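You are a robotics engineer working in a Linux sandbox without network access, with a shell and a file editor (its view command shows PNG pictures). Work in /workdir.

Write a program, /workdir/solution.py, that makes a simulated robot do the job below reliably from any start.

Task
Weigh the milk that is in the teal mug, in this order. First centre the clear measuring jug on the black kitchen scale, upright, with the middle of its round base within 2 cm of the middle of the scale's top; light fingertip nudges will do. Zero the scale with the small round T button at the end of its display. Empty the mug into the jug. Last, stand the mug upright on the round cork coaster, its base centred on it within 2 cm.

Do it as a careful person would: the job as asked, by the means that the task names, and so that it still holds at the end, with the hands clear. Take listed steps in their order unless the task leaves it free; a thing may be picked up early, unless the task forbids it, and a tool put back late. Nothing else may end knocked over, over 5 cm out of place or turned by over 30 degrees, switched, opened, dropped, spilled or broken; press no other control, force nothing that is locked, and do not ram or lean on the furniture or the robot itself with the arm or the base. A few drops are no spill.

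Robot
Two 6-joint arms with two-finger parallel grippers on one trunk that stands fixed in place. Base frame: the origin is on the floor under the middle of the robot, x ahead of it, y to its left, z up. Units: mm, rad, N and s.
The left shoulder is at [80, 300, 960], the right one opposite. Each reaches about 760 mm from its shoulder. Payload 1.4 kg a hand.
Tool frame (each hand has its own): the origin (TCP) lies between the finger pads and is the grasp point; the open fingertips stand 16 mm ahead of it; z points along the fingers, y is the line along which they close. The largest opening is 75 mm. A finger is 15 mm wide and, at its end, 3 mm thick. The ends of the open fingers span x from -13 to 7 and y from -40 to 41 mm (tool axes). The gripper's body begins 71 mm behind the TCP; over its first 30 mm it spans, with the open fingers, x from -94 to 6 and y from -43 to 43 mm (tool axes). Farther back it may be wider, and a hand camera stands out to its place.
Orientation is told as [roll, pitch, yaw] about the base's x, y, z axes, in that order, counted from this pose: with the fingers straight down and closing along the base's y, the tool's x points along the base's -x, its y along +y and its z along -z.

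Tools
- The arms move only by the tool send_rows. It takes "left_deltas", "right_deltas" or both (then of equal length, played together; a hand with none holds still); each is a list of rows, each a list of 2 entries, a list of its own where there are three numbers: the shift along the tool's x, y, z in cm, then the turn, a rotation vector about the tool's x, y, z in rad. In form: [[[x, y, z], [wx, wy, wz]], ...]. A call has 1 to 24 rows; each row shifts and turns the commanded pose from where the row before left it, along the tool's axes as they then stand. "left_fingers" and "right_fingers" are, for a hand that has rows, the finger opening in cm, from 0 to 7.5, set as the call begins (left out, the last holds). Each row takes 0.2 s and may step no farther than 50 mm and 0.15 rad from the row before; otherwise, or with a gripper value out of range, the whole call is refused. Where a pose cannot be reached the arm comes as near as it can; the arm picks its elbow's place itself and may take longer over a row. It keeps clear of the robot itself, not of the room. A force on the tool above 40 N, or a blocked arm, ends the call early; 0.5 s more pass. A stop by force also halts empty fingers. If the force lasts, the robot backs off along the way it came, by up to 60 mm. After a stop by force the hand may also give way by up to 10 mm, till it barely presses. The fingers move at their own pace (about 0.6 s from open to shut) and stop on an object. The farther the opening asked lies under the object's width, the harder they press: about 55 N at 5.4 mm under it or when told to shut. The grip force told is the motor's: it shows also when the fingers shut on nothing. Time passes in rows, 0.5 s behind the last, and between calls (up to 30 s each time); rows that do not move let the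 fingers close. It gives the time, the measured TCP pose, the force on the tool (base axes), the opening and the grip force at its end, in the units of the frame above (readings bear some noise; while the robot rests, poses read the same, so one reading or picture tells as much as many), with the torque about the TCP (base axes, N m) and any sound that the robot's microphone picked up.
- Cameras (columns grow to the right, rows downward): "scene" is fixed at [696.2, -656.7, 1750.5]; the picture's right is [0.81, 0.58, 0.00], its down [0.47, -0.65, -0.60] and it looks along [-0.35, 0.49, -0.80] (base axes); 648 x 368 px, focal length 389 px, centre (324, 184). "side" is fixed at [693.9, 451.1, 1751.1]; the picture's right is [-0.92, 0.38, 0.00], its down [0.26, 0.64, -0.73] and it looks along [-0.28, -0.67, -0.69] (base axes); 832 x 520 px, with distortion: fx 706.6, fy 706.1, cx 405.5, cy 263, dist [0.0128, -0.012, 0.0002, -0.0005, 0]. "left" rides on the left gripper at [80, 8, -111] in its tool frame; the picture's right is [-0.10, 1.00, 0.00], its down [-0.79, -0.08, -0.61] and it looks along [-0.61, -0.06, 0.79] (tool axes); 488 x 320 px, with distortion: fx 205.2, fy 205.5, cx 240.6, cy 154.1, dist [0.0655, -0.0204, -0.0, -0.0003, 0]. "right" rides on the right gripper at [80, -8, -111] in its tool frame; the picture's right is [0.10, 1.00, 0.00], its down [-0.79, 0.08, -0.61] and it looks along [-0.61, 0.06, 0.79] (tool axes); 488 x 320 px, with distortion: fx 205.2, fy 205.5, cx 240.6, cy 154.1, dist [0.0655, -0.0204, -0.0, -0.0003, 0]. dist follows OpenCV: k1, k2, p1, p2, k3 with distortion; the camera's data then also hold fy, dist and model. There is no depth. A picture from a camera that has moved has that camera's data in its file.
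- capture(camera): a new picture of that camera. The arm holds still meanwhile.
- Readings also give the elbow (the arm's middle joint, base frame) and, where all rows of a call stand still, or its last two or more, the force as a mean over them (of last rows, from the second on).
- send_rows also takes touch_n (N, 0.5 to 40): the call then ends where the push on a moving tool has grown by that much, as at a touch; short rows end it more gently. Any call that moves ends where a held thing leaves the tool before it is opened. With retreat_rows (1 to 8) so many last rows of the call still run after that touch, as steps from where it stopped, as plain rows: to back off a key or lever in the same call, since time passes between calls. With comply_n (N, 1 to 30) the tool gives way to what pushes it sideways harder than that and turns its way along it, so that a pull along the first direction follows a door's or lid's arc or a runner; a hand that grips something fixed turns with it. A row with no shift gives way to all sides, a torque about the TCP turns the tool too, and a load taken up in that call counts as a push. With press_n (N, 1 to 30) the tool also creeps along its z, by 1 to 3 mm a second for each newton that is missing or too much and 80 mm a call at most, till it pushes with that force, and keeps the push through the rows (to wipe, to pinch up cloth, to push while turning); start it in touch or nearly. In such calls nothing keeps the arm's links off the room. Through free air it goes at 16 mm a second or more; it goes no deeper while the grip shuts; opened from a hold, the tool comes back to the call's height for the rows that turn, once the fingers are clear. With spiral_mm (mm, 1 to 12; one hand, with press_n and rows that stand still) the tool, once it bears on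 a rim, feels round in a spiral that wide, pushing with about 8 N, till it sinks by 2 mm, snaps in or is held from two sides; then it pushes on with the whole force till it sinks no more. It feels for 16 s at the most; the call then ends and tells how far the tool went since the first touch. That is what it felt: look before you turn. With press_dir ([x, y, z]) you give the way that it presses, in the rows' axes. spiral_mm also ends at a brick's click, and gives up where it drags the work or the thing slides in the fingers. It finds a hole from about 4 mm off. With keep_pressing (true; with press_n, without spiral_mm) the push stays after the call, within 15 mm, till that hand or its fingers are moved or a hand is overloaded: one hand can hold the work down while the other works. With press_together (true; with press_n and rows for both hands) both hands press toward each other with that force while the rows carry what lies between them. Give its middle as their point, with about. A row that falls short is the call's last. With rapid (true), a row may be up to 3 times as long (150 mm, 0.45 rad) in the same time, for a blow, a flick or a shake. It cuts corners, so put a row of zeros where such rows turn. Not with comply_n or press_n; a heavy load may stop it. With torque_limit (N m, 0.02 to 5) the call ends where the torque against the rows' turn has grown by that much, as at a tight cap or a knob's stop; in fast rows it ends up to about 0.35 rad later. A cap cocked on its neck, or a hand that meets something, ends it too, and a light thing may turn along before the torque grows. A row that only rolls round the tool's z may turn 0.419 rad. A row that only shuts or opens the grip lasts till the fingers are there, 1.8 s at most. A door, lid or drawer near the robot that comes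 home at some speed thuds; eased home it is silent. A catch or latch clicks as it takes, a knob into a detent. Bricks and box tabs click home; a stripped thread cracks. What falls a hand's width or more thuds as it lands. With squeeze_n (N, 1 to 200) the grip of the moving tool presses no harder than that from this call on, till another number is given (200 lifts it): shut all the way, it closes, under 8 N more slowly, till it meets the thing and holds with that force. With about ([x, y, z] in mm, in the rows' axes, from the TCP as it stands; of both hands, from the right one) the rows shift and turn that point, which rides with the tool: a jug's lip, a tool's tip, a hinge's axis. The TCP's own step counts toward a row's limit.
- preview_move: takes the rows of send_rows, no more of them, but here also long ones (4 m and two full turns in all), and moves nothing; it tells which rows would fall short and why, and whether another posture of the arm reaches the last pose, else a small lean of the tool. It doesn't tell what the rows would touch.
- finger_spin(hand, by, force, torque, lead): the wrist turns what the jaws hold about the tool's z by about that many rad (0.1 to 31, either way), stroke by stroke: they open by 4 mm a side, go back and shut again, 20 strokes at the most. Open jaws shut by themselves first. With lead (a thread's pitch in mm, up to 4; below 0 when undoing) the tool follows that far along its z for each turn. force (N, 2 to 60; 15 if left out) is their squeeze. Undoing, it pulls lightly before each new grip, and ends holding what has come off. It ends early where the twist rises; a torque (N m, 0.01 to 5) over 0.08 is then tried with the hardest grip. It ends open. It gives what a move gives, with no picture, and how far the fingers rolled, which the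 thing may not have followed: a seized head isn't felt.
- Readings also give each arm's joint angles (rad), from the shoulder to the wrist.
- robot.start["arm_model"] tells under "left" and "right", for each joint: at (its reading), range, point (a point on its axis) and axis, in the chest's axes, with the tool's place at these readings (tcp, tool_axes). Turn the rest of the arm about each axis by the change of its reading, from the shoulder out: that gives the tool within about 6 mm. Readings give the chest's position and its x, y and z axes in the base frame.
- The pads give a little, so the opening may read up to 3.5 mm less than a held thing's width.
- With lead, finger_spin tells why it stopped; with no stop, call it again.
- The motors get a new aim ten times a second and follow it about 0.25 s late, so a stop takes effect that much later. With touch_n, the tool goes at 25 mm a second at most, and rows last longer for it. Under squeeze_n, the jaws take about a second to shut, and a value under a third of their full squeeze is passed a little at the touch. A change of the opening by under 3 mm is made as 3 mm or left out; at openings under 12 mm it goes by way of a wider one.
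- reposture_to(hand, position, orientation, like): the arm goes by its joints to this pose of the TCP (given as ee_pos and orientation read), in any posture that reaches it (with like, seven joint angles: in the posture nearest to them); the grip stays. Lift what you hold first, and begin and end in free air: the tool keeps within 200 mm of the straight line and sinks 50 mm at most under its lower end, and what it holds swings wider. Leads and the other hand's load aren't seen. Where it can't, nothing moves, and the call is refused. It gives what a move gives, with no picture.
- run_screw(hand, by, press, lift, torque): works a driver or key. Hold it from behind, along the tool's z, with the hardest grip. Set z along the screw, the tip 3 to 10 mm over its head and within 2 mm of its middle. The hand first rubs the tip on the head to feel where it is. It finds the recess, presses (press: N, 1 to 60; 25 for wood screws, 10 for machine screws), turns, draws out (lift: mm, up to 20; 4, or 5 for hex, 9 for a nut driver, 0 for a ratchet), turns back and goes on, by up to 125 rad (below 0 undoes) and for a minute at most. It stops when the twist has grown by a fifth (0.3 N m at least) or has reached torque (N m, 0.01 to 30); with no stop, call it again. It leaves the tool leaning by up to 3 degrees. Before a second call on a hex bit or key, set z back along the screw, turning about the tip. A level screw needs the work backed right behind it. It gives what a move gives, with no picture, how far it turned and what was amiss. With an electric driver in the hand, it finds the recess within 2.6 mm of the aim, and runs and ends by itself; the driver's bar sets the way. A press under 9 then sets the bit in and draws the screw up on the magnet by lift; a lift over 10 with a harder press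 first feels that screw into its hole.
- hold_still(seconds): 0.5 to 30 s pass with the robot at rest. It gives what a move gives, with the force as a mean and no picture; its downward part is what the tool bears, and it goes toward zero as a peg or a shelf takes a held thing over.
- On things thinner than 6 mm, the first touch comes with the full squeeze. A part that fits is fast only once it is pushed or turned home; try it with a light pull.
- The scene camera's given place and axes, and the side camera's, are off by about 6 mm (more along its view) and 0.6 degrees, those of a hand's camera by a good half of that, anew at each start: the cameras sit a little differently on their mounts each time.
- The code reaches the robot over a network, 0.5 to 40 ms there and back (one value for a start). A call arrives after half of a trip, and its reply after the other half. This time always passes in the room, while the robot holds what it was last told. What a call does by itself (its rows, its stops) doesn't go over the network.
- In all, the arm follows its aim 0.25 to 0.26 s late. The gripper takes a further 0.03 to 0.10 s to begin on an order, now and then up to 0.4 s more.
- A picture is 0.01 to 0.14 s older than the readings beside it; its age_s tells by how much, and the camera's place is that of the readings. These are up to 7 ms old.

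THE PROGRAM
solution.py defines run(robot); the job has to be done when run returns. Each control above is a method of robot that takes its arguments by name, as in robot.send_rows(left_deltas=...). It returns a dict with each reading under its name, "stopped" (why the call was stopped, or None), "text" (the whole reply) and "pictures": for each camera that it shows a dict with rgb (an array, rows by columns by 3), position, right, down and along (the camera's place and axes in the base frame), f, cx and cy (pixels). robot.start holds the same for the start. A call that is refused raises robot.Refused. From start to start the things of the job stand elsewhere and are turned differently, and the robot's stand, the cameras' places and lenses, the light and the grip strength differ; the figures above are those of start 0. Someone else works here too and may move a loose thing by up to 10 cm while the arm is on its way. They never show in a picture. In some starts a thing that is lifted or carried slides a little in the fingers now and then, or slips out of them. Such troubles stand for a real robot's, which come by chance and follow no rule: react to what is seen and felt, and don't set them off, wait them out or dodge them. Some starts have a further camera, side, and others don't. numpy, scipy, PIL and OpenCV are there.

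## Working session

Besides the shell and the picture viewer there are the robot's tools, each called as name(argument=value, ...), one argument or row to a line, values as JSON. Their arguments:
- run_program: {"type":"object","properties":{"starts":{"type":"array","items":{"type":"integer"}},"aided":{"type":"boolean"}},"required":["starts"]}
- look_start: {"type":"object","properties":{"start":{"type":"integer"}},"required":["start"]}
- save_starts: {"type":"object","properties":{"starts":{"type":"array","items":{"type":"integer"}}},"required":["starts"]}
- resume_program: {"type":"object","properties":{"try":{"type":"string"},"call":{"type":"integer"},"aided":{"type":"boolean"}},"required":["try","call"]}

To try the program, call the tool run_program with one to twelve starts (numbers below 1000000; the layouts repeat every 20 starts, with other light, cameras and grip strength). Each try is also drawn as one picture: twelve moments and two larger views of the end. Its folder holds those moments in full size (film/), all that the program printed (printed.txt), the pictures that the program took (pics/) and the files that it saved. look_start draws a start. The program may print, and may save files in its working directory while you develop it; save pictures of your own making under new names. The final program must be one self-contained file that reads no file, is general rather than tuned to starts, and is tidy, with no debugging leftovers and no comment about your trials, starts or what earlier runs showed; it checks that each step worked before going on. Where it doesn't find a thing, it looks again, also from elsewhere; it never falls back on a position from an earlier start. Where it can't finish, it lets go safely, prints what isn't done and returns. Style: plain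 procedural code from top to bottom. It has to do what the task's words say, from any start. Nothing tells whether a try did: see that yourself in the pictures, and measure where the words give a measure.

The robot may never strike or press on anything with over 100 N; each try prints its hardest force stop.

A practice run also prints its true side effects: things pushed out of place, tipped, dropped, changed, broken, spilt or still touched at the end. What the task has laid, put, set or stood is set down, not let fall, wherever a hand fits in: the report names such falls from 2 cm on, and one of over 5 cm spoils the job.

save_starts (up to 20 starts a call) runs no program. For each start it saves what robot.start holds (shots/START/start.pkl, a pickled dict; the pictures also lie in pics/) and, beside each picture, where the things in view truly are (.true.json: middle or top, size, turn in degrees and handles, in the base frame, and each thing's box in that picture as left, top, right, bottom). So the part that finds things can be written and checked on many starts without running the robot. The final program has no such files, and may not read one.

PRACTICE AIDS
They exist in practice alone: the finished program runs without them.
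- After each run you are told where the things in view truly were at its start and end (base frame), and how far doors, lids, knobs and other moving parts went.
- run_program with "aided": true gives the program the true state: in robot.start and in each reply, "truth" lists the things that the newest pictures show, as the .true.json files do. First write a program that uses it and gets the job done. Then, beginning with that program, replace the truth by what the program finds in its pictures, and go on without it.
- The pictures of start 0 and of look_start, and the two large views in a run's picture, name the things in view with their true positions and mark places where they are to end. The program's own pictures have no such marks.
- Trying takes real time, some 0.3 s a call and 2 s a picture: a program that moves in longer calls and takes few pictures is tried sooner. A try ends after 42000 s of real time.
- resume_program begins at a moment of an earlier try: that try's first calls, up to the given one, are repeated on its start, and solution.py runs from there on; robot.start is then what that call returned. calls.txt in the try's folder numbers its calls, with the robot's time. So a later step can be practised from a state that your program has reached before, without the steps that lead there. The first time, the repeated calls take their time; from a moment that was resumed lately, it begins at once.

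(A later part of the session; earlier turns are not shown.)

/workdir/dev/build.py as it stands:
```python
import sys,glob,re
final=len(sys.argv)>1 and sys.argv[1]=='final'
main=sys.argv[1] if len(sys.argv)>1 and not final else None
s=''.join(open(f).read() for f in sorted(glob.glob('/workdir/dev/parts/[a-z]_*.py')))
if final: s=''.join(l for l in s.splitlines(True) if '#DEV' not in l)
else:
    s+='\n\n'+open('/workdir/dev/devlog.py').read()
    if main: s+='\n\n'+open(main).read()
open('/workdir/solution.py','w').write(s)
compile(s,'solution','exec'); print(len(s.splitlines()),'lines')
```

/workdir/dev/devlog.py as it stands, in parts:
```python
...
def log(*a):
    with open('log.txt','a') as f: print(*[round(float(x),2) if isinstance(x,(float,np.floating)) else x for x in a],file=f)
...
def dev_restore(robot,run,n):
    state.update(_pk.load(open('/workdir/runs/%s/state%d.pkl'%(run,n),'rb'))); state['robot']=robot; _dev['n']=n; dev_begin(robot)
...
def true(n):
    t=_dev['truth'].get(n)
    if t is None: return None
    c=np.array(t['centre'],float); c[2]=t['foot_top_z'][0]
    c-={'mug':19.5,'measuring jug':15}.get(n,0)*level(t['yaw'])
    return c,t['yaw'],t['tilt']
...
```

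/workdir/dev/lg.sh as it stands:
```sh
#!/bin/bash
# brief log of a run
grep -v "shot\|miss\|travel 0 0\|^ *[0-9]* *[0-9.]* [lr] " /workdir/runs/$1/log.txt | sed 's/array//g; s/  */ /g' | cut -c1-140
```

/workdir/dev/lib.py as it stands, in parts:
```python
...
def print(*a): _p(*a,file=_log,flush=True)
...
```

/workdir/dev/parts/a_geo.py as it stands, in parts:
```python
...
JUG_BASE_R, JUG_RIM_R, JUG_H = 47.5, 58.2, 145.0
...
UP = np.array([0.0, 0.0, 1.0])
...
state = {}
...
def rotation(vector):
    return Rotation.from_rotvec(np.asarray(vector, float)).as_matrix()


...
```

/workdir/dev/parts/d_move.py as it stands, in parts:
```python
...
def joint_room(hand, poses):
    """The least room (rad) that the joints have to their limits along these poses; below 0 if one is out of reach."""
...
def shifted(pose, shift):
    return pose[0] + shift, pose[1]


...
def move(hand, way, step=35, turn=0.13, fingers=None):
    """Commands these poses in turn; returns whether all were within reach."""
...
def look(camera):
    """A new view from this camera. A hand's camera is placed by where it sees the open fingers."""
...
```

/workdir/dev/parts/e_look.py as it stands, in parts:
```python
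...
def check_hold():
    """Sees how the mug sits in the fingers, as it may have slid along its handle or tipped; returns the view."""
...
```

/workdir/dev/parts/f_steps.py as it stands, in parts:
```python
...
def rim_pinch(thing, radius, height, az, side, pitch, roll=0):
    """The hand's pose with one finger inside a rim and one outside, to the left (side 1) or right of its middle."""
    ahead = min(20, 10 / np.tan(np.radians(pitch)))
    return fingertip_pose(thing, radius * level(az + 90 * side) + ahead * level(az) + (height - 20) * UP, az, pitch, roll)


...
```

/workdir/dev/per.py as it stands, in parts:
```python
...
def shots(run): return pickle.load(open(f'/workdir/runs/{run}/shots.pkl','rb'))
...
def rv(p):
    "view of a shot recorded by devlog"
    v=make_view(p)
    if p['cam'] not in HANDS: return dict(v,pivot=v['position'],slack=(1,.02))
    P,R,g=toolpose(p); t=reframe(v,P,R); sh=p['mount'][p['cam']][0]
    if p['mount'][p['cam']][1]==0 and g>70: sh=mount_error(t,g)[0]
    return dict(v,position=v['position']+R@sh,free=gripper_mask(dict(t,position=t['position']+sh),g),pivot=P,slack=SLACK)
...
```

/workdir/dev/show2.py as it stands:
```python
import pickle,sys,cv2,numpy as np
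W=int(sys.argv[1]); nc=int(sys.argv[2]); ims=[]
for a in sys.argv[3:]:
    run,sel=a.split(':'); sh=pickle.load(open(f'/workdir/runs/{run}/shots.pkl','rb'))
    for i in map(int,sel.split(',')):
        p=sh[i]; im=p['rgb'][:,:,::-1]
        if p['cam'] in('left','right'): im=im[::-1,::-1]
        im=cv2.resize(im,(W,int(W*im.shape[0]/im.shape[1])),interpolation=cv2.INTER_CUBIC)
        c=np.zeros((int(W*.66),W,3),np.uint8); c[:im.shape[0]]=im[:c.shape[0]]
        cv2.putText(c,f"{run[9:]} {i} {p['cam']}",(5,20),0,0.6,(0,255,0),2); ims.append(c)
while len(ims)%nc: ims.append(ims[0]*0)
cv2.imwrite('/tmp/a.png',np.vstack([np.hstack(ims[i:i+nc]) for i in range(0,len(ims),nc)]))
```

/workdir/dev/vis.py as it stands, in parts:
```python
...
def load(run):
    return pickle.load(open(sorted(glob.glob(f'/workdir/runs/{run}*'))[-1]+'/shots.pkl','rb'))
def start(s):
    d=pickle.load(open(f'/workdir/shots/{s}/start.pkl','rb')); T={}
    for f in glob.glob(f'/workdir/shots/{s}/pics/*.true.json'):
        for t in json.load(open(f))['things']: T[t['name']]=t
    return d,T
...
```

```bash
cd /workdir/dev; sed -n '/at handle/,$p' ../runs/012_start12/log.txt | sed 's/array//g; s/  */ /g' | cut -c1-150 | grep -v "see scale\|fixed" | head -24; sed -n 60,68p ../runs/015_start42/calls.txt | cut -c1-200; ls ../runs/015_start42/film
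```

```text
 at handle (([ 541.9, -399.8, 920. ]), 150.0, 0)
 77 89.7 r [ 492.6 -370.2 985.1] e [0. 0. 0.] [0. 0. 0.] F [-3.4, 1.0, -0.1] g 9.8 57.7
 78 91.2 r [ 489.1 -372.1 1019.4] e [ -7.5 1.1 -21.4] [0.5 3.7 0.4] F [-1.7, -1.0, -0.4] g 10.2 57.9
 miss [2.7 1.7 4.7] [ 5. -0.1 -1.6] sag [ 0. 0. 6. 0. -12. 0.]
 lifted (([ 536.9, -398.8, 919. ]), 150.0, 4)
 shot 28 right
 mug offset [ 2.5 1.3 0. -28.5 -1.7 -5.5] 0.67 0.56
 shot 29 left
 see jug [ 0. 0.8 18. ] 0.52 0.36 true (([-1.1, 2.5]), 105.0, 0) digits 1
## pour call 80
 pour [11.8 15.3 60. 90. ]
 travel 0 0
 !! stopped in row 9 (right hand): the held thing left the tool; the commanded pose is now the measured one []
 81 95.9 r [ 478.7 -264.6 1166.3] e [ 7.9 -50.4 -58.9] [ 0.1 1.3 -28.9] F [-1.0, 0.4, -0.3] g 0.0 44.5
 82 97.0 r [ 478.7 -264.4 1166.2] e [0. 0. 0.] [0. 0. 0.] F [-0.9, 0.4, 0.3] g 40.0 0.1
 83 98.2 r [ 477.9 -264. 1214. ] e [-0.8 0.4 -0.2] [-0. -0.3 0.1] F [-4.1, 0.9, -5.2] g 40.0 0.2
 84 99.3 r [ 393.9 -316.1 1214.6] e [ 1.2 -0.7 0.4] [-0.1 -0.2 -0.2] F [3.3, 0.5, 2.6] g 40.0 0.1
## take mug call 84
 travel 0 0
 85 101.0 r [ 405.4 -253. 1052.9] e [-1. -1.7 2.2] [ 0.1 -0.5 0.2] F [-2.9, -0.8, -0.8] g 75.0 0.0
 shot 30 right
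 see mug [ 491.2 -276.6 0. 0.8 2.5 -2.6] 0.3 -true [39.6 7. 29.9]
 shot 31 side
 see mug [ 477.7 -311.8 0. -0.1 0. 0. ] 0.43 -true [ 20.2 -33.8 25.9]
60 79.7 s send_rows
61 81.0 s send_rows
62 82.6 s send_rows
63 83.7 s send_rows
64 83.7 s capture
65 83.8 s capture
66 87.4 s send_rows
67 88.8 s send_rows
68 89.9 s send_rows
00_0s.png
01_5s.png
02_11s.png
03_24s.png
04_38s.png
05_58s.png
06_70s.png
07_87s.png
08_94s.png
09_101s.png
10_112s.png
11_120s.png
```

View /workdir/runs/015_start42/film.png

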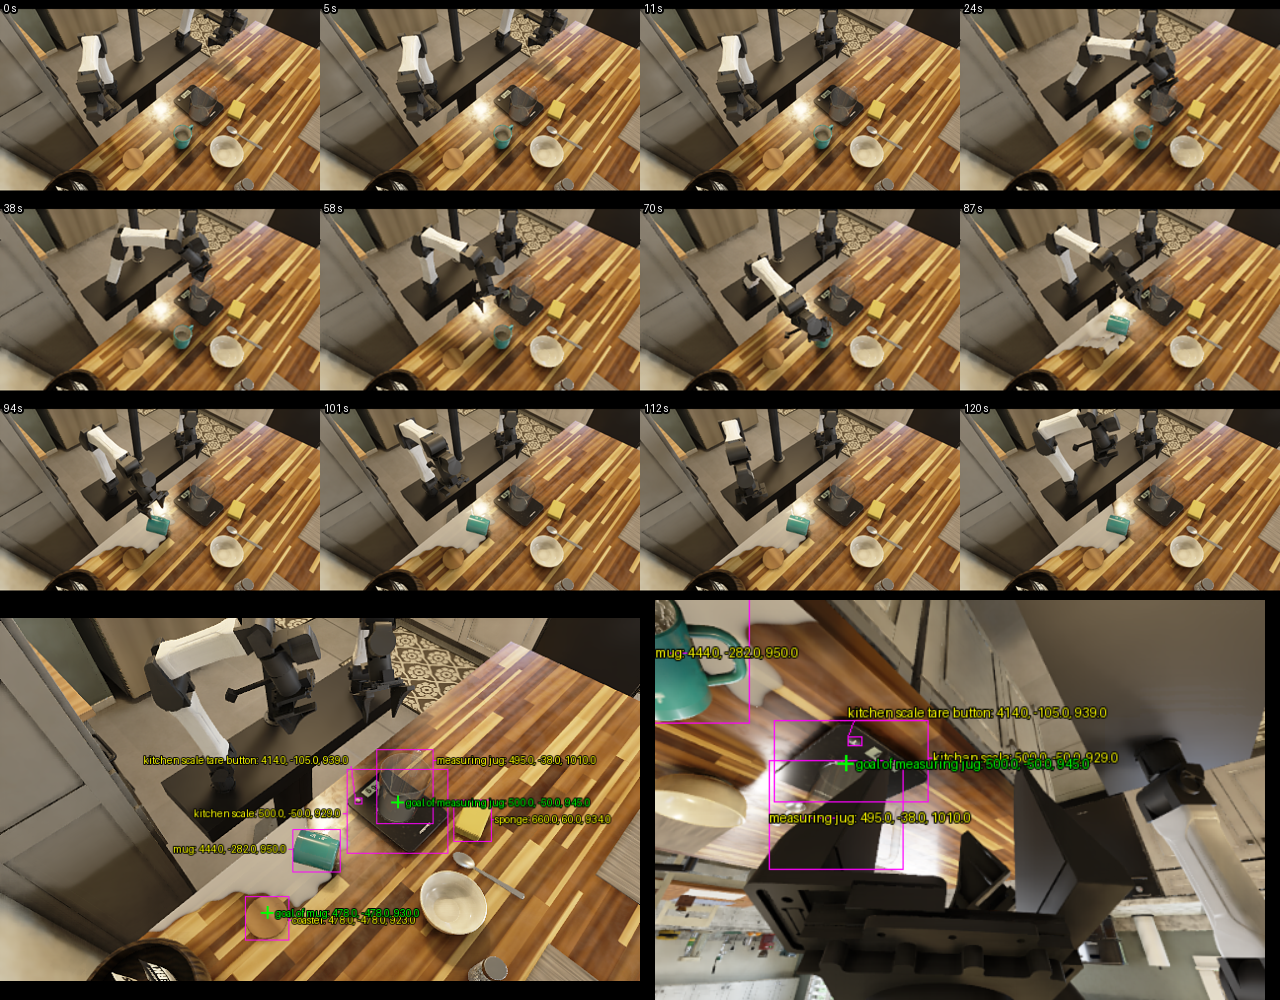

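```bash
cd /workdir/dev; cat m3.py | head -30; cat > m4.py <<'E'
def run(robot):
    dev_restore(robot,'015_start42',65)
    state['reading'].update({k:v for k,v in robot.start.items() if k!='pictures'})
    try:
        for i in range(9):
            move('right',[shifted(state['command']['right'],10*UP)])
            look('right'); log('  true',true('mug'))
    except Stopped as e: log(e)
    look('right'); look('side'); log('  true',true('mug'))
E
python build.py m4.py
```

```text
def run(robot):
    begin(robot); raise_hands()
    Z=[0,0,0]
    def rows(r,t):
        rep=act('send_rows',right_deltas=r); p,R=tool('right'); print(t,p,np.round(rep['right_orientation'],2).tolist(),[str(rep[k])[:90] for k in rep if 'reach' in k], [l[:160] for l in rep['text'].splitlines() if 'command' in l])
    rows([[Z,Z]],'start')
    rows([[[0,0,-4.],Z]]*7,'up 280, last rows short')
    rows([[[0,0,4.],Z]]*7,'down 280')
    rows([[[0,0,-4.],Z]]*7+[[[0,0,4.],Z]]*7,'up and down in one call')
1390 lines
```

resume_program(
  try="015_start42",
  call=65,
  aided=true,
)

```text
start 42: the program ran to its end; ended at 86 s after 5 calls; force stops 0; side effects: none; picture: runs/016_start42/film.png
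truly, at the start (base frame, mm): measuring jug middle [538.0, -80.0, 1010.0], turned 90.0 degrees; kitchen scale middle [500.0, -50.0, 929.0], turned -90.0 degrees; kitchen scale tare button middle [414.0, -105.0, 939.0], slid to -0.0 (shut 0.0, open 2.0); mug middle [573.0, -248.0, 968.0], turned 90.0 degrees; coaster middle [478.0, -478.0, 923.0], turned -180.0 degrees; jerky pouch middle [465.0, -705.0, 1020.0], turned -180.0 degrees; mints pouch middle [450.0, -750.0, 1017.0], turned -180.0 degrees; wooden catch-all bowl middle [465.0, -750.0, 970.0], turned 90.0 degrees; baking cabinet drawer middle [582.0, 385.0, 774.0], slid to 0.0 (shut 0.0, open 385.0); trail mix pouch middle [485.0, -795.0, 1035.0], turned -180.0 degrees; linen cabinet top drawer middle [582.0, -460.0, 774.0], slid to 0.0 (shut 0.0, open 385.0); sponge middle [660.0, 60.0, 934.0]
truly, at the end (base frame, mm): measuring jug middle [495.0, -38.0, 1010.0], turned 106.0 degrees; kitchen scale middle [500.0, -50.0, 929.0], turned -90.0 degrees; kitchen scale tare button middle [414.0, -105.0, 939.0], slid to -0.0 (shut 0.0, open 2.0); mug middle [523.0, -247.0, 968.0], turned 158.0 degrees; coaster middle [478.0, -478.0, 923.0], turned -180.0 degrees; bowl middle [750.0, -180.0, 951.0], turned 90.0 degrees; spoon middle [771.0, -40.0, 923.0], turned 98.0 degrees; salt jar cap middle [880.0, -250.0, 1008.0], turned 130.0 degrees; sponge middle [660.0, 60.0, 934.0]; pepper jar cap middle [875.0, -320.0, 1008.0], turned 150.0 degrees; salt jar middle [880.0, -250.0, 966.0], turned 130.0 degrees; linen cabinet top drawer middle [582.0, -460.0, 774.0], slid to 0.0 (shut 0.0, open 385.0); pepper jar middle [875.0, -320.0, 966.0], turned 150.0 degrees
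truly, parts that move: kitchen scale tare button slides from 0 (shut) to 2 (open) mm: -0 at the start, -0 to -0 on the way, -0 at the end; baking cabinet drawer slides from 0 (shut) to 385 (open) mm: 0 at the start, 0 to 0 on the way, 0 at the end; linen cabinet top drawer slides from 0 (shut) to 385 (open) mm: 0 at the start, 0 to 0 on the way, 0 at the end
```

```bash
cd /workdir/dev; sed 's/array//g; s/  */ /g' ../runs/016_start42/log.txt | cut -c1-150; python show2.py 650 2 016_start42:0,1,2 015_start42:22; grep -h "lifted\|hold \[" ../runs/01[045]*/log.txt | grep -A1 lifted | grep -v "^--" | sed 's/array//g; s/  */ /g' | paste - - | cut -c1-150
```

```text
 66 84.5 r [ 511.3 -242.9 1044.5] e [ -9.4 -0.5 -46.3] [-1.8 7.9 1.1] F [0.9, -0.4, -5.4] g 11.1 0.3
 shot 0 right
 true (([ 561. , -257.4, 916. ]), 167.0, 21)
 !! stopped in row 1 (right hand): the held thing left the tool; the commanded pose is now the measured one []
 68 85.7 r [ 521.2 -242.2 1087.1] e [ 0.5 0.2 -13.7] [-0.2 1.4 0.7] F [-0.3, -0.8, -1.0] g 0.0 41.1
the right arm was stopped: stopped in row 1 (right hand): the held thing left the tool; the commanded pose is now the measured one
 shot 1 right
 shot 2 side
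 true (([ 541.1, -254.3, 920. ]), 158.0, 0)
 lifted (([ 673.1, -347.5, 952. ]), 151.0, 3)	 lifted (([ 512.1, -286.1, 951. ]), 168.0, 4)
 hold [ 4.4 0.7 -0. -2.2 0.2 -5.6] 0.67 0.4 tcp [53.6 -0.6 58. ] pitch 24.36	 lifted (([ 541.4, -510.9, 966. ]), 153.0, 9)
 hold [-0.6 2.2 0. 11. 1.4 -4.1] 0.57 0.42 tcp [58.5 -2.2 44.8] pitch 25.87	 lifted (([ 536.1, -408.5, 952. ]), 151.0, 2)
 hold [-1.8 -1.6 0. -1.9 -0.3 2.7] 0.62 0.51 tcp [59.6 1.6 57.1] pitch 32.75	 lifted (([ 652.5, -343.4, 954. ]), 176.0, 1)
 hold [ 1. -1. -0. -5.9 -1.6 -0.6] 0.67 0.47 tcp [56.9 0.9 61.4] pitch 29.36	 lifted (([ 630.2, -322.4, 958. ]), 170.0, 1)
 hold [-0.9 0.7 0. 3.2 -0.3 -1.4] 0.68 0.37 tcp [58.8 -0.7 52.4] pitch 28.59	 lifted (([ 697.8, -370.5, 953. ]), 144.0, 1)
 hold [1.8 0.1 0. 0.1 0.6 1.1] 0.63 0.53 tcp [56. -0.1 55.3] pitch 31.09	 lifted (([ 642.3, -372.9, 950. ]), -171.0, 1)
 hold [-2.1 -0.4 -0. -2.9 -1.2 -2.6] 0.65 0.56 tcp [60. 0.4 58.5] pitch 27.43	 lifted (([ 548.8, -286. , 945. ]), 165.0, 2)
 hold [ 2.2 -0.5 0. -1.4 -1.1 -1.2] 0.67 0.38 tcp [55.6 0.5 56.9] pitch 28.76	 lifted (([ 569. , -261.4, 948. ]), 167.0, 2)
 hold [-2. -0.9 0. -2.4 0.5 -0.6] 0.67 0.39 tcp [59.8 0.9 57.9] pitch 29.38	 lifted (([ 528. , -427.4, 945. ]), 167.0, 7)
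 hold [ 3.8 -0.1 0. -1.8 0.7 -6.8] 0.75 0.4 tcp [54.1 0.1 57.7] pitch 23.16	 lifted (([ 385.9, -489.6, 959. ]), 157.0, 2)
 hold [ 0.8 0.4 0. -0. -0.3 -1.3] 0.67 0.47 tcp [57. -0.4 55.6] pitch 28.7	 lifted (([ 546.4, -292.4, 947. ]), 173.0, 3)
 hold [ 1.2 -0.9 -0. -1.7 -0.3 -2.1] 0.6 0.48 tcp [56.7 0.9 57.3] pitch 27.94	 lifted (([ 620.1, -326.1, 956. ]), 168.0, 2)
 hold [-3.2 -0.5 0. -3.2 -0.4 3. ] 0.65 0.39 tcp [61. 0.5 58.4] pitch 33.05	 lifted (([ 546.5, -285. , 965. ]), -180.0, 1)
 hold [-2.2 -0.8 0. 3.9 -0.8 2.6] 0.67 0.38 tcp [60.1 0.8 51.4] pitch 32.56	 lifted (([ 576.2, -312.4, 943. ]), 170.0, 5)
 hold [ 2.1 -1.3 0. -1.9 0.5 -4.3] 0.67 0.48 tcp [55.8 1.3 57.7] pitch 25.73	
```

View /tmp/a.png

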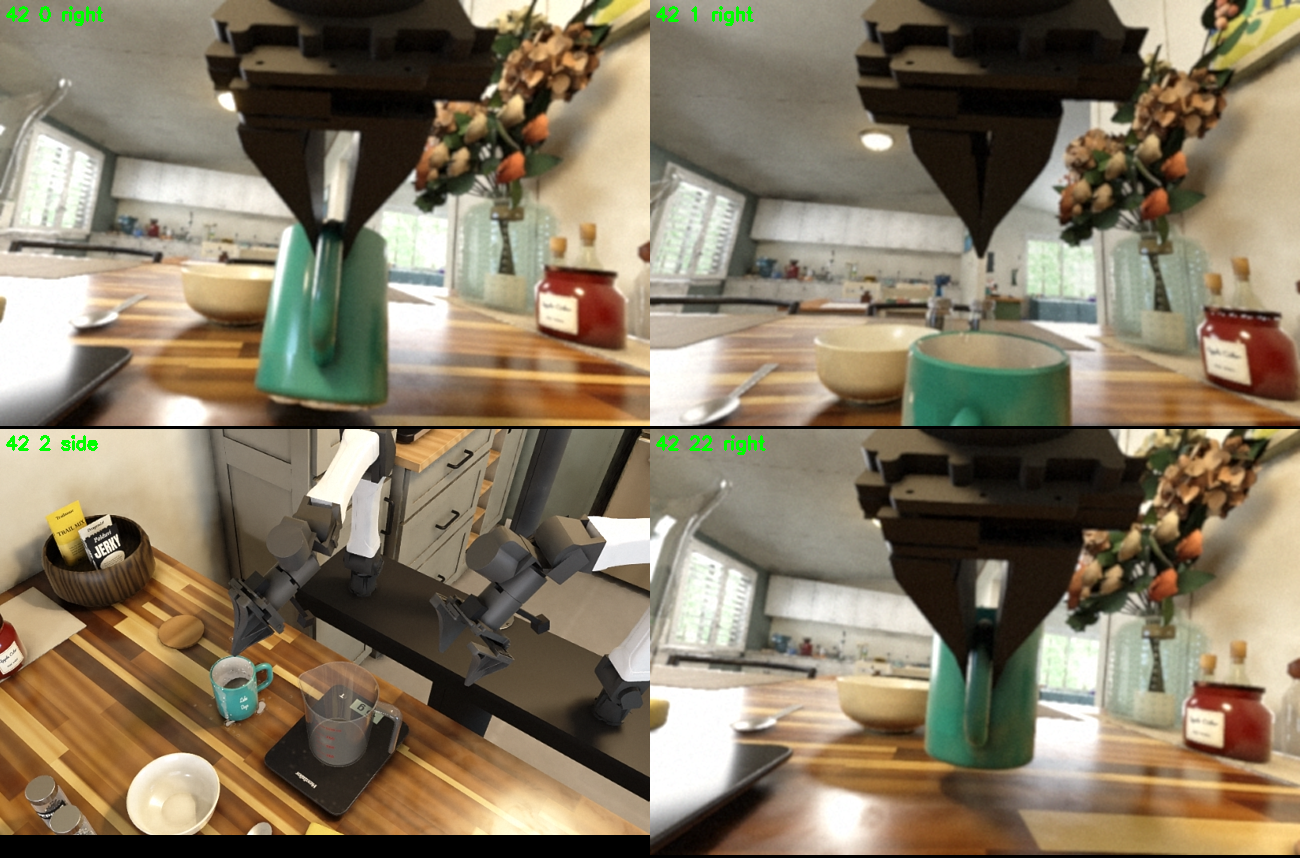

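```bash
cd /workdir/dev; cat > t59.py <<'E'
from per import *
import pickle,time
S=pickle.load(open('/workdir/runs/015_start50/state10.pkl','rb')); state.update(S)
jug=dict(origin=np.array([688+6,-45+2.7,938-7.5]),tilt=rotation(np.radians([.7,1.6,0])))
for side in (1,-1):
  for az in (75,65,55,45,35,20,5,-10):
    print(side,az,[ '%.2f/%.2f'%tuple(joint_room('right',[shifted(rim_pinch(jug, JUG_RIM_R, JUG_H, az, side, p, -4 * side),h*UP)]) for h in (50,0)) for p in (27,23,19,15,11,7)])
def log(*a): print(*a)
for run,i,st in (('016_start42',0,'015_start42/state65'),('016_start42',1,'015_start42/state65'),('012_start12',28,'012_start12/state80'),('015_start42',22,'015_start42/state65')):
    state.update(pickle.load(open(f'/workdir/runs/{st}.pkl','rb'))); p=shots(run)[i]; state['reading'].update(p['read'],right_finger_gap=10)
    import per; per.look=lambda c: rv(p); per.log=log; t=time.time()
    try: check_hold()
    except Stopped as e: print(e)
    print(time.time()-t)
E
OMP_NUM_THREADS=1 python t59.py
```

```text
1 75 ['-1.00/-1.00', '-1.00/-1.00', '-1.00/-1.00', '-1.00/-1.00', '-1.00/0.27', '-1.00/0.46']
1 65 ['-1.00/-1.00', '-1.00/-1.00', '-1.00/-1.00', '-1.00/0.38', '0.16/0.60', '0.48/0.67']
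1 55 ['-1.00/-1.00', '-1.00/-1.00', '-1.00/0.30', '-1.00/0.56', '0.42/0.73', '0.63/0.85']
1 45 ['-1.00/-1.00', '-1.00/-1.00', '-1.00/0.40', '0.15/0.62', '0.50/0.77', '0.68/0.89']
1 35 ['-1.00/-1.00', '-1.00/-1.00', '-1.00/0.34', '-1.00/0.59', '0.46/0.75', '0.65/0.87']
1 20 ['-1.00/-1.00', '-1.00/-1.00', '-1.00/-1.00', '-1.00/0.35', '0.06/0.58', '0.46/0.73']
1 5 ['-1.00/-1.00', '-1.00/-1.00', '-1.00/-1.00', '-1.00/-1.00', '-1.00/-1.00', '-1.00/0.34']
1 -10 ['-1.00/-1.00', '-1.00/-1.00', '-1.00/-1.00', '-1.00/-1.00', '-1.00/-1.00', '-1.00/-1.00']
-1 75 ['-1.00/-1.00', '-1.00/-1.00', '-1.00/-1.00', '-1.00/-1.00', '-1.00/-1.00', '-1.00/-1.00']
-1 65 ['-1.00/-1.00', '-1.00/-1.00', '-1.00/-1.00', '-1.00/-1.00', '-1.00/-1.00', '-1.00/-1.00']
-1 55 ['-1.00/-1.00', '-1.00/-1.00', '-1.00/-1.00', '-1.00/-1.00', '-1.00/-1.00', '-1.00/-1.00']
-1 45 ['-1.00/-1.00', '-1.00/-1.00', '-1.00/-1.00', '-1.00/-1.00', '-1.00/-1.00', '-1.00/-1.00']
-1 35 ['-1.00/-1.00', '-1.00/-1.00', '-1.00/-1.00', '-1.00/-1.00', '-1.00/0.27', '-1.00/0.50']
-1 20 ['-1.00/-1.00', '-1.00/-1.00', '-1.00/-1.00', '-1.00/0.45', '0.29/0.65', '0.54/0.79']
-1 5 ['-1.00/-1.00', '-1.00/-1.00', '-1.00/0.37', '0.09/0.61', '0.48/0.76', '0.67/0.89']
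-1 -10 ['-1.00/-1.00', '-1.00/-1.00', '-1.00/0.30', '-1.00/0.55', '0.41/0.72', '0.62/0.85']
   hold [  1.   -0.5   0.  -13.4  -0.5 -17.9] 0.7333333333333333 0.4666531 tcp [59.8  1.3 71.8] pitch 11.448959982416865
the mug has slid in the fingers
0.018661975860595703
   hold [  2.8   2.8   0.  -30.   -2.2  -9.3] 0.15 0.00935781 tcp [59.8  0.9 57.9] pitch 29.381899973708897
0.016405582427978516
   hold [-0.1 -0.   0.  -0.4  0.3  0.3] 0.6666666666666666 0.5538967 tcp [55.4 -1.2 84.1] pitch 24.7590294434685
the mug has slid in the fingers
0.015514373779296875
   hold [-0.4 -0.1  0.   0.4  0.1 -0.5] 0.6666666666666666 0.39998287 tcp [60.2  0.9 57.5] pitch 28.923529420445167
0.015450716018676758
```

```bash
cd /workdir/dev; for r in 015_start45 015_start51; do echo == $r; ./lg.sh $r | grep -v "see scale\|fixed\|error\|handle" | cut -c1-120; done
```

```text
== 015_start45
 see mug [ 539.3 -450.1 0. 0.1 -0. -0. ] 0.9 -true [ 4.3 -11.6 0.1]
 see mug [ 541.1 -456.4 -0. 0.2 0. 0. ] 0.87 -true [ 6.1 -17.9 0.2]
 see coaster [ 382. -494.9 -0. 0.2 -0. 0. ] 0.33 -true [ 3. -10.9 0.2]
 see coaster [ 382.7 -503.6 0. -0.3 -0. 0. ] 0.48 -true [ 3.6 -19.6 -0.3]
 see jug [ 40.8 -48.2 18. ] 0.58 0.35 true (([ 38., -45.]), 90.0, 0) digits 3
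## slide jug call 8
 jug yaw 93.52 az 45 pitch 43.84
 see jug [ 40. -47.5 18. ] 0.56 0.34 true (([ 38., -45.]), 90.0, 0) digits 3
 see jug [ 55. -52.5 18. ] 0.56 0.29 true (([ 53.3, -49.9]), 95.0, 1) digits 3
 see jug [-2.3 8.7 18. ] 0.32 0.19 true (([0.3, 5.1]), 95.0, 1) digits 2
 see jug [ 4.5 -2. 18. ] 0.38 0.29 true (([1.6, 0.1]), 96.0, 0) digits 3
 see jug [ 1.8 -1.7 18. ] 0.46 0.33 true (([ 1.6, -0.9]), 96.0, 0) digits 3
 see jug [ 1.8 -1.8 18. ] 0.49 0.32 true (([ 1.6, -0.9]), 96.0, 0) digits 3
## tare call 32
 !! None [('heard', 'click')]
 heard click 1
## take mug call 39
 see mug [ 527.4 -443.2 -0. -2. 2.3 -4. ] 0.82 -true [1.4 0.5 4.7]
 mug yaw 91.0 true (([ 535. , -438.5, 920. ]), 90.0, 0)
## turn mug call 41
 plan -40.0 1 42 70.0
 see mug [ 534.8 -442.7 0. -0.6 2.7 -3.1] 0.77 -true [7.2 2.2 1. ]
 mug yaw 89.0 true (([ 535. , -438.5, 920. ]), 90.0, 0)
 turned (([ 532.8, -431. , 919. ]), 165.0, 1)
## take mug call 52
 see mug [ 524. -431. -0. -1.2 2.3 -4.8] 0.77 -true [0.9 4.2 6.7]
 mug yaw 164.0 true (([ 533.8, -430. , 920. ]), 165.0, 0)
 see mug [ 532.4 -431.9 0. 0.6 3.5 -3. ] 0.8 -true [3.1 3.4 4.8]
 mug yaw 165.0 true (([ 533.8, -430. , 920. ]), 165.0, 0)
 lifted (([ 528. , -427.4, 945. ]), 167.0, 7)
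 hold [ 3.8 -0.1 0. -1.8 0.7 -6.8] 0.75 0.4 tcp [54.1 0.1 57.7] pitch 23.16
 see jug [ 3. -2.2 18. ] 0.46 0.33 true (([ 1.6, -0.9]), 96.0, 0) digits 1
## pour call 69
 pour 1.25 [20.1 50. 90. ]
 travel 0 40
 hold [ 1.6 0.1 0. 0.2 -0.1 0.2] 0.67 0.61 tcp [52.5 0. 57.5] pitch 23.39
 see jug [ 3. -2.2 18. ] 0.44 0.32 true (([ 1.6, -0.9]), 96.0, 0) digits 1
 true lip [ 10.9 -29.2 86.7] tilt 34 true-believed [ 4.6 2.8 -3.4] jug true-believed [-3.2 -3.2 4.1]
 true lip [ 5.3 -13.7 69. ] tilt 49 true-believed [ 3.8 2.6 -2.3] jug true-believed [-3.2 -3.2 4.1]
 true lip [ 1.7 5.3 25.3] tilt 116 true-believed [3.5 4.7 3.1] jug true-believed [-3.2 -3.2 4.1]
 true lip [ 1.6 5.3 24.3] tilt 116 true-believed [3.7 4.5 2.4] jug true-believed [-3.2 -3.2 4.1]
## stand call 87
 hold [ 1.2 0.2 0. 0. -0.4 -0.2] 0.72 0.61 tcp [51.3 -0.2 57.5] pitch 23.17
 see coaster [ 375.7 -482.9 -0.1 -1.9 1.9 -2. ] 0.42 -true [ 1.8 6. -5. ]
 hold [ 0.5 -0.3 -0. -0.8 0.4 1.6] 0.63 0.53 tcp [50.8 0.1 58. ] pitch 24.73
 coaster again [12. -7.5 -1. ] 0.44
 over (([ 383.7, -487.2, 931. ]), 155.0, 3) (([ 379., -484., 920.]), -42.0, 0)
 on (([ 390.7, -490.2, 926. ]), 155.0, 2)
 left (([ 390.7, -492.2, 927. ]), 155.0, 0)
 see mug [ 385. -492.7 0. 4.4 2.6 -4.3] 0.75 -true [3.1 4.9 3.1]
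 coaster under [-12. 7.5 -1. ] 0.62 [-11.7 8.2 -7. ]
## take mug call 102
 see mug [ 386. -492.9 -0. 5.9 2.5 -3.9] 0.78 -true [4.2 5. 3.3]
 mug yaw 155.0 true (([ 390.7, -492.2, 927. ]), 155.0, 0)
 see mug [ 390.1 -495.3 0. 8.3 3.7 -3. ] 0.88 -true [3.8 2.4 3.3]
 mug yaw 155.0 true (([ 390.7, -492.2, 927. ]), 155.0, 0)
 lifted (([ 385.9, -489.6, 959. ]), 157.0, 2)
 hold [ 0.8 0.4 0. -0. -0.3 -1.3] 0.67 0.47 tcp [57. -0.4 55.6] pitch 28.7
## stand call 116
 hold [ 0.5 -0.1 -0. 0.2 0.3 -0. ] 0.67 0.46 tcp [56.5 -0.3 55.4] pitch 28.68
 see coaster [ 378.7 -477.9 0. -1.4 1.1 0.8] 0.53 -true [-2.2 8.9 -4.5]
 hold [ 3.2 -0.8 -0. -1.5 0.7 2.9] 0.65 0.49 tcp [53.3 0.6 56.6] pitch 31.55
 coaster again [ 15. -10.5 -1. ] 0.54
 over (([ 382.5, -478.5, 931. ]), 154.0, 5) (([ 379., -484., 920.]), -42.0, 0)
 on (([ 390.5, -483.5, 926. ]), 154.0, 3)
 left (([ 388.5, -484.5, 927. ]), 154.0, 0)
 see mug [ 384.7 -486.3 0. 5.1 2.7 -3.8] 0.77 -true [4. 3.8 2.8]
 coaster under [-10.5 1.5 -1. ] 0.55 [-9.5 0.5 -7. ]
 see jug [ 3.2 -2.5 18. ] 0.41 0.25 true (([ 1.6, -0.9]), 96.0, 0) digits 3
== 015_start51
 see mug [ 617.3 -347.4 0. 0.1 -0. 0. ] 0.93 -true [ 3.3 -4. 0.1]
 see mug [ 610.3 -334.6 -0. -0. 0. 0. ] 0.93 -true [-3.7 8.9 -0. ]
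 see coaster [ 511.2 -289.9 -0. 0.2 -0. 0. ] 0.5 -true [ 2.2 -3.9 0.2]
 see coaster [ 501.9 -278.2 0. 0.2 -0. 0. ] 0.48 -true [-7.1 7.8 0.2]
 see jug [ 39. -47.2 18. ] 0.64 0.36 true (([ 38., -45.]), 90.0, 0) digits 3
## slide jug call 8
 jug yaw 88.97 az 45 pitch 42.82
 see jug [ 39. -47.2 18. ] 0.65 0.34 true (([ 38., -45.]), 90.0, 0) digits 3
 see jug [ 53. -41.2 18. ] 0.65 0.11 true (([ 53.1, -39.7]), 102.0, 2) digits 3
 see jug [-1.8 -1.1 18. ] 0.51 0.19 true (([-0.9, -0.7]), 102.0, 2) digits 3
 see jug [ 1. -1.8 18. ] 0.55 0.29 true (([ 0.1, -0.7]), 102.0, 0) digits 3
## tare call 30
 !! None [('heard', 'click')]
 heard click 1
## take mug call 39
 see mug [ 613. -345.1 0. 4.7 1.6 -2.6] 0.88 -true [ 4.5 1.6 10.2]
 mug yaw 91.0 true (([ 614. , -343.5, 920. ]), 90.0, 0)
## turn mug call 41
 plan -40.0 -1 28 80.0
 see mug [ 612.3 -342.7 -0. 3.1 1.4 -2.9] 0.62 -true [5.3 4.3 5.8]
 mug yaw 89.0 true (([ 614. , -343.5, 920. ]), 90.0, 0)
 turned (([ 617.1, -330.7, 918. ]), 169.0, 3)
## take mug call 52
 see mug [ 619.2 -330.2 0. 11.8 1.4 2. ] 0.83 -true [-4.4 1.9 7.8]
 mug yaw 167.0 true (([ 619.1, -329.1, 920. ]), 168.0, 0)
 see mug [ 612.5 -325.4 -0. 8. 0.8 -0.8] 0.65 -true [-5.5 4.7 9.3]
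 mug yaw 167.0 true (([ 619.1, -329.1, 920. ]), 168.0, 0)
 lifted (([ 620.1, -326.1, 956. ]), 168.0, 2)
 hold [-3.2 -0.5 0. -3.2 -0.4 3. ] 0.65 0.39 tcp [61. 0.5 58.4] pitch 33.05
 see jug [-0.5 -1. 18. ] 0.57 0.34 true (([ 0.1, -0.7]), 102.0, 0) digits 1
## pour call 67
 pour 1.25 [ 6.8 60. 90. ]
 travel 60 0
 hold [-1.2 -0.8 0. -1.2 1.4 0.9] 0.72 0.59 tcp [62.1 1.4 59.6] pitch 33.91
 see jug [ 0.2 -1. 18. ] 0.54 0.28 true (([ 0.1, -0.7]), 102.0, 0) digits 1
 true lip [ 12.5 -47.9 98.7] tilt 31 true-believed [ 3.1 -1.8 -11.8] jug true-believed [ -3.2 11.3 -11.5]
 true lip [ 5.5 -10.9 73.4] tilt 46 true-believed [ 4. -3.1 -12.2] jug true-believed [ -3.2 11.3 -11.5]
 true lip [ 3.7 10.2 31. ] tilt 113 true-believed [ 8.3 0.1 -6.1] jug true-believed [ -3.2 11.3 -11.5]
 true lip [ 2.7 10.2 30. ] tilt 113 true-believed [ 7.3 0.1 -6.7] jug true-believed [ -3.2 11.3 -11.5]
## stand call 84
 hold [ 4.9 -0.2 0. 0.7 -0.7 -13.1] 0.75 0.75 tcp [58.3 1.5 58.8] pitch 20.87
 travel 60 0
 see coaster [ 535.2 -284. 0. -3. -1.6 4.2] 0.25 -true [ 15.2 -2.3 -10.1]
 hold [ 2.3 0.1 0. 3.9 -0.5 -3.9] 0.57 0.57 tcp [56.2 1.4 55.1] pitch 17.0
 coaster again [ 9. 4.5 -1. ] 0.45
 over (([ 537.5, -286. , 924. ]), -180.0, 6) (([ 509., -286., 919.]), 92.0, 2)
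 on (([ 545.5, -285. , 926. ]), -180.0, 3)
 left (([ 544.5, -288.3, 927. ]), 179.0, 0)
 see mug [ 537.8 -289.8 0. 9.6 2.5 -3.8] 0.85 -true [ 0.1 2.9 11.8]
 coaster under [-31.5 3. -1. ] 0.67 [-35.5 2.3 -7. ]
## take mug call 101
 see mug [ 535. -287.4 0. 10.5 2.1 -4.3] 0.85 -true [ 0.1 5.5 12.5]
 mug yaw 179.0 true (([ 544.5, -288.3, 927. ]), 179.0, 0)
 see mug [ 537.6 -286.5 -0. 9.4 1.8 -4.4] 0.93 -true [-0.7 4.4 12. ]
 mug yaw 179.0 true (([ 544.5, -288.3, 927. ]), 179.0, 0)
 lifted (([ 546.5, -285. , 965. ]), -180.0, 1)
 hold [-2.2 -0.8 0. 3.9 -0.8 2.6] 0.67 0.38 tcp [60.1 0.8 51.4] pitch 32.56
## stand call 121
 hold [-0.7 0. -0. 0.3 -0.1 -0.6] 0.7 0.38 tcp [60.7 0.8 51.1] pitch 31.99
 see coaster [ 505.2 -280.5 -0. 2.8 0.7 -2.1] 0.59 -true [1.1 7.1 5.1]
 hold [-2.1 1.1 -0. 0.5 -1. -0.9] 0.58 0.53 tcp [62.7 -0.3 50.6] pitch 31.03
 coaster again [13.5 -3. -1. ] 0.6
 over (([ 515.5, -282.6, 935. ]), -176.0, 4) (([ 509., -286., 920.]), 92.0, 0)
 on (([ 519.5, -282.6, 927. ]), -176.0, 3)
 left (([ 520.5, -287.3, 927. ]), -178.0, 0)
 see mug [ 513.9 -288.8 0. 11. 1.7 -3.3] 0.88 -true [ 0.3 2. 11.5]
 coaster under [-9. 1.5 -1. ] 0.65 [-11.5 1.3 -7. ]
 see jug [-0.5 -1. 18. ] 0.56 0.35 true (([ 0.1, -0.7]), 102.0, 0) digits 3
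```

```bash
cd /workdir/dev; sed -n '/## pour/,/coaster again/p' ../runs/015_start51/log.txt | sed 's/array//g; s/  */ /g' | cut -c1-120 | grep -v "see scale\|fixed\|error\|miss"; n=$(grep -B1 "535.2" ../runs/015_start51/log.txt | head -1 | awk '{print $2}'); python show2.py 650 2 015_start51:$((n-2)),$((n-1)),$n,$((n+1))
```

```text
## pour call 67
 pour 1.25 [ 6.8 60. 90. ]
 travel 60 0
 68 89.2 r [ 473.1 -215.3 1217.1] e [ 0.1 -4.9 -17.9] [-1.7 4.2 -2.1] F [-4.7, 0.5, -11.4] g 10.0 60.3
 69 90.3 r [ 467.7 -228. 1172.3] e [ 1.1 -6.7 -22.8] [-1.9 6. -2.3] F [10.2, -2.4, 5.4] g 10.0 60.2
 shot 24 right
 hold [-1.2 -0.8 0. -1.2 1.4 0.9] 0.72 0.59 tcp [62.1 1.4 59.6] pitch 33.91
 71 92.5 r [ 524.4 -175.7 1161. ] e [ -3.8 -3.5 -40.6] [-1.6 8.7 -1.3] F [8.6, -0.1, 3.0] g 10.0 60.4
 72 93.4 r [ 524.6 -176.9 1183. ] e [ -4.1 -2.6 -42.9] [-1.5 8.8 -0.9] F [6.0, 0.4, 1.4] g 10.0 60.1
 shot 25 left
 shot 26 side
 shot 27 scene
 shot 28 left
 see jug [ 0.2 -1. 18. ] 0.54 0.28 true (([ 0.1, -0.7]), 102.0, 0) digits 1
 true lip [ 12.5 -47.9 98.7] tilt 31 true-believed [ 3.1 -1.8 -11.8] jug true-believed [ -3.2 11.3 -11.5]
 77 98.7 r [ 514.6 -139.7 1164.8] e [ -3.1 -3. -53.8] [-2.5 10.4 -0.8] F [4.4, 0.6, 0.5] g 10.0 59.6
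 78 99.5 r [ 517.2 -139. 1173.2] e [ -2.7 -2.7 -57. ] [-3.2 10.5 -0.5] F [7.6, 1.8, 2.0] g 10.0 60.1
 true lip [ 5.5 -10.9 73.4] tilt 46 true-believed [ 4. -3.1 -12.2] jug true-believed [ -3.2 11.3 -11.5]
 79 104.8 r [ 480.5 -101.5 1173.1] e [ 9.3 3.5 -32.9] [-2.8 6.5 0. ] F [-1.1, -0.2, -0.3] g 10.0 59.8
 true lip [ 3.7 10.2 31. ] tilt 113 true-believed [ 8.3 0.1 -6.1] jug true-believed [ -3.2 11.3 -11.5]
 shot 29 side
 true lip [ 2.7 10.2 30. ] tilt 113 true-believed [ 7.3 0.1 -6.7] jug true-believed [ -3.2 11.3 -11.5]
 82 112.9 r [ 465.1 -209.8 1202.5] e [ -0.7 -3.8 -13.2] [-1.6 3.1 -1.3] F [-6.0, 1.9, -10.5] g 9.6 59.9
 83 113.7 r [ 464.4 -211.7 1184.5] e [ 0.4 -3.4 -13.3] [-1. 3.4 -1.2] F [7.5, -2.8, 4.7] g 9.6 59.8
 shot 30 left
## stand call 84
 shot 31 right
 hold [ 4.9 -0.2 0. 0.7 -0.7 -13.1] 0.75 0.75 tcp [58.3 1.5 58.8] pitch 20.87
 travel 60 0
 86 118.7 r [ 402.4 -221.5 1060. ] e [-11.2 -1.7 -16.1] [-0.6 4.3 0.2] F [-4.3, -1.0, -7.8] g 9.6 60.1
 87 119.5 r [ 406.9 -218.4 1062.9] e [-11.4 -2.4 -18.5] [-1.4 4.7 0.5] F [-6.2, -1.2, -9.4] g 9.6 60.2
 shot 32 right
 see coaster [ 535.2 -284. 0. -3. -1.6 4.2] 0.25 -true [ 15.2 -2.3 -10.1]
 travel 0 0
 89 122.0 r [ 444.6 -287.5 1031.6] e [-12.3 -1.3 -19.1] [-0.1 5.3 -0.3] F [0.9, 0.3, -2.1] g 9.6 60.4
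 shot 33 right
 hold [ 2.3 0.1 0. 3.9 -0.5 -3.9] 0.57 0.57 tcp [56.2 1.4 55.1] pitch 17.0
 coaster again [ 9. 4.5 -1. ] 0.45
```

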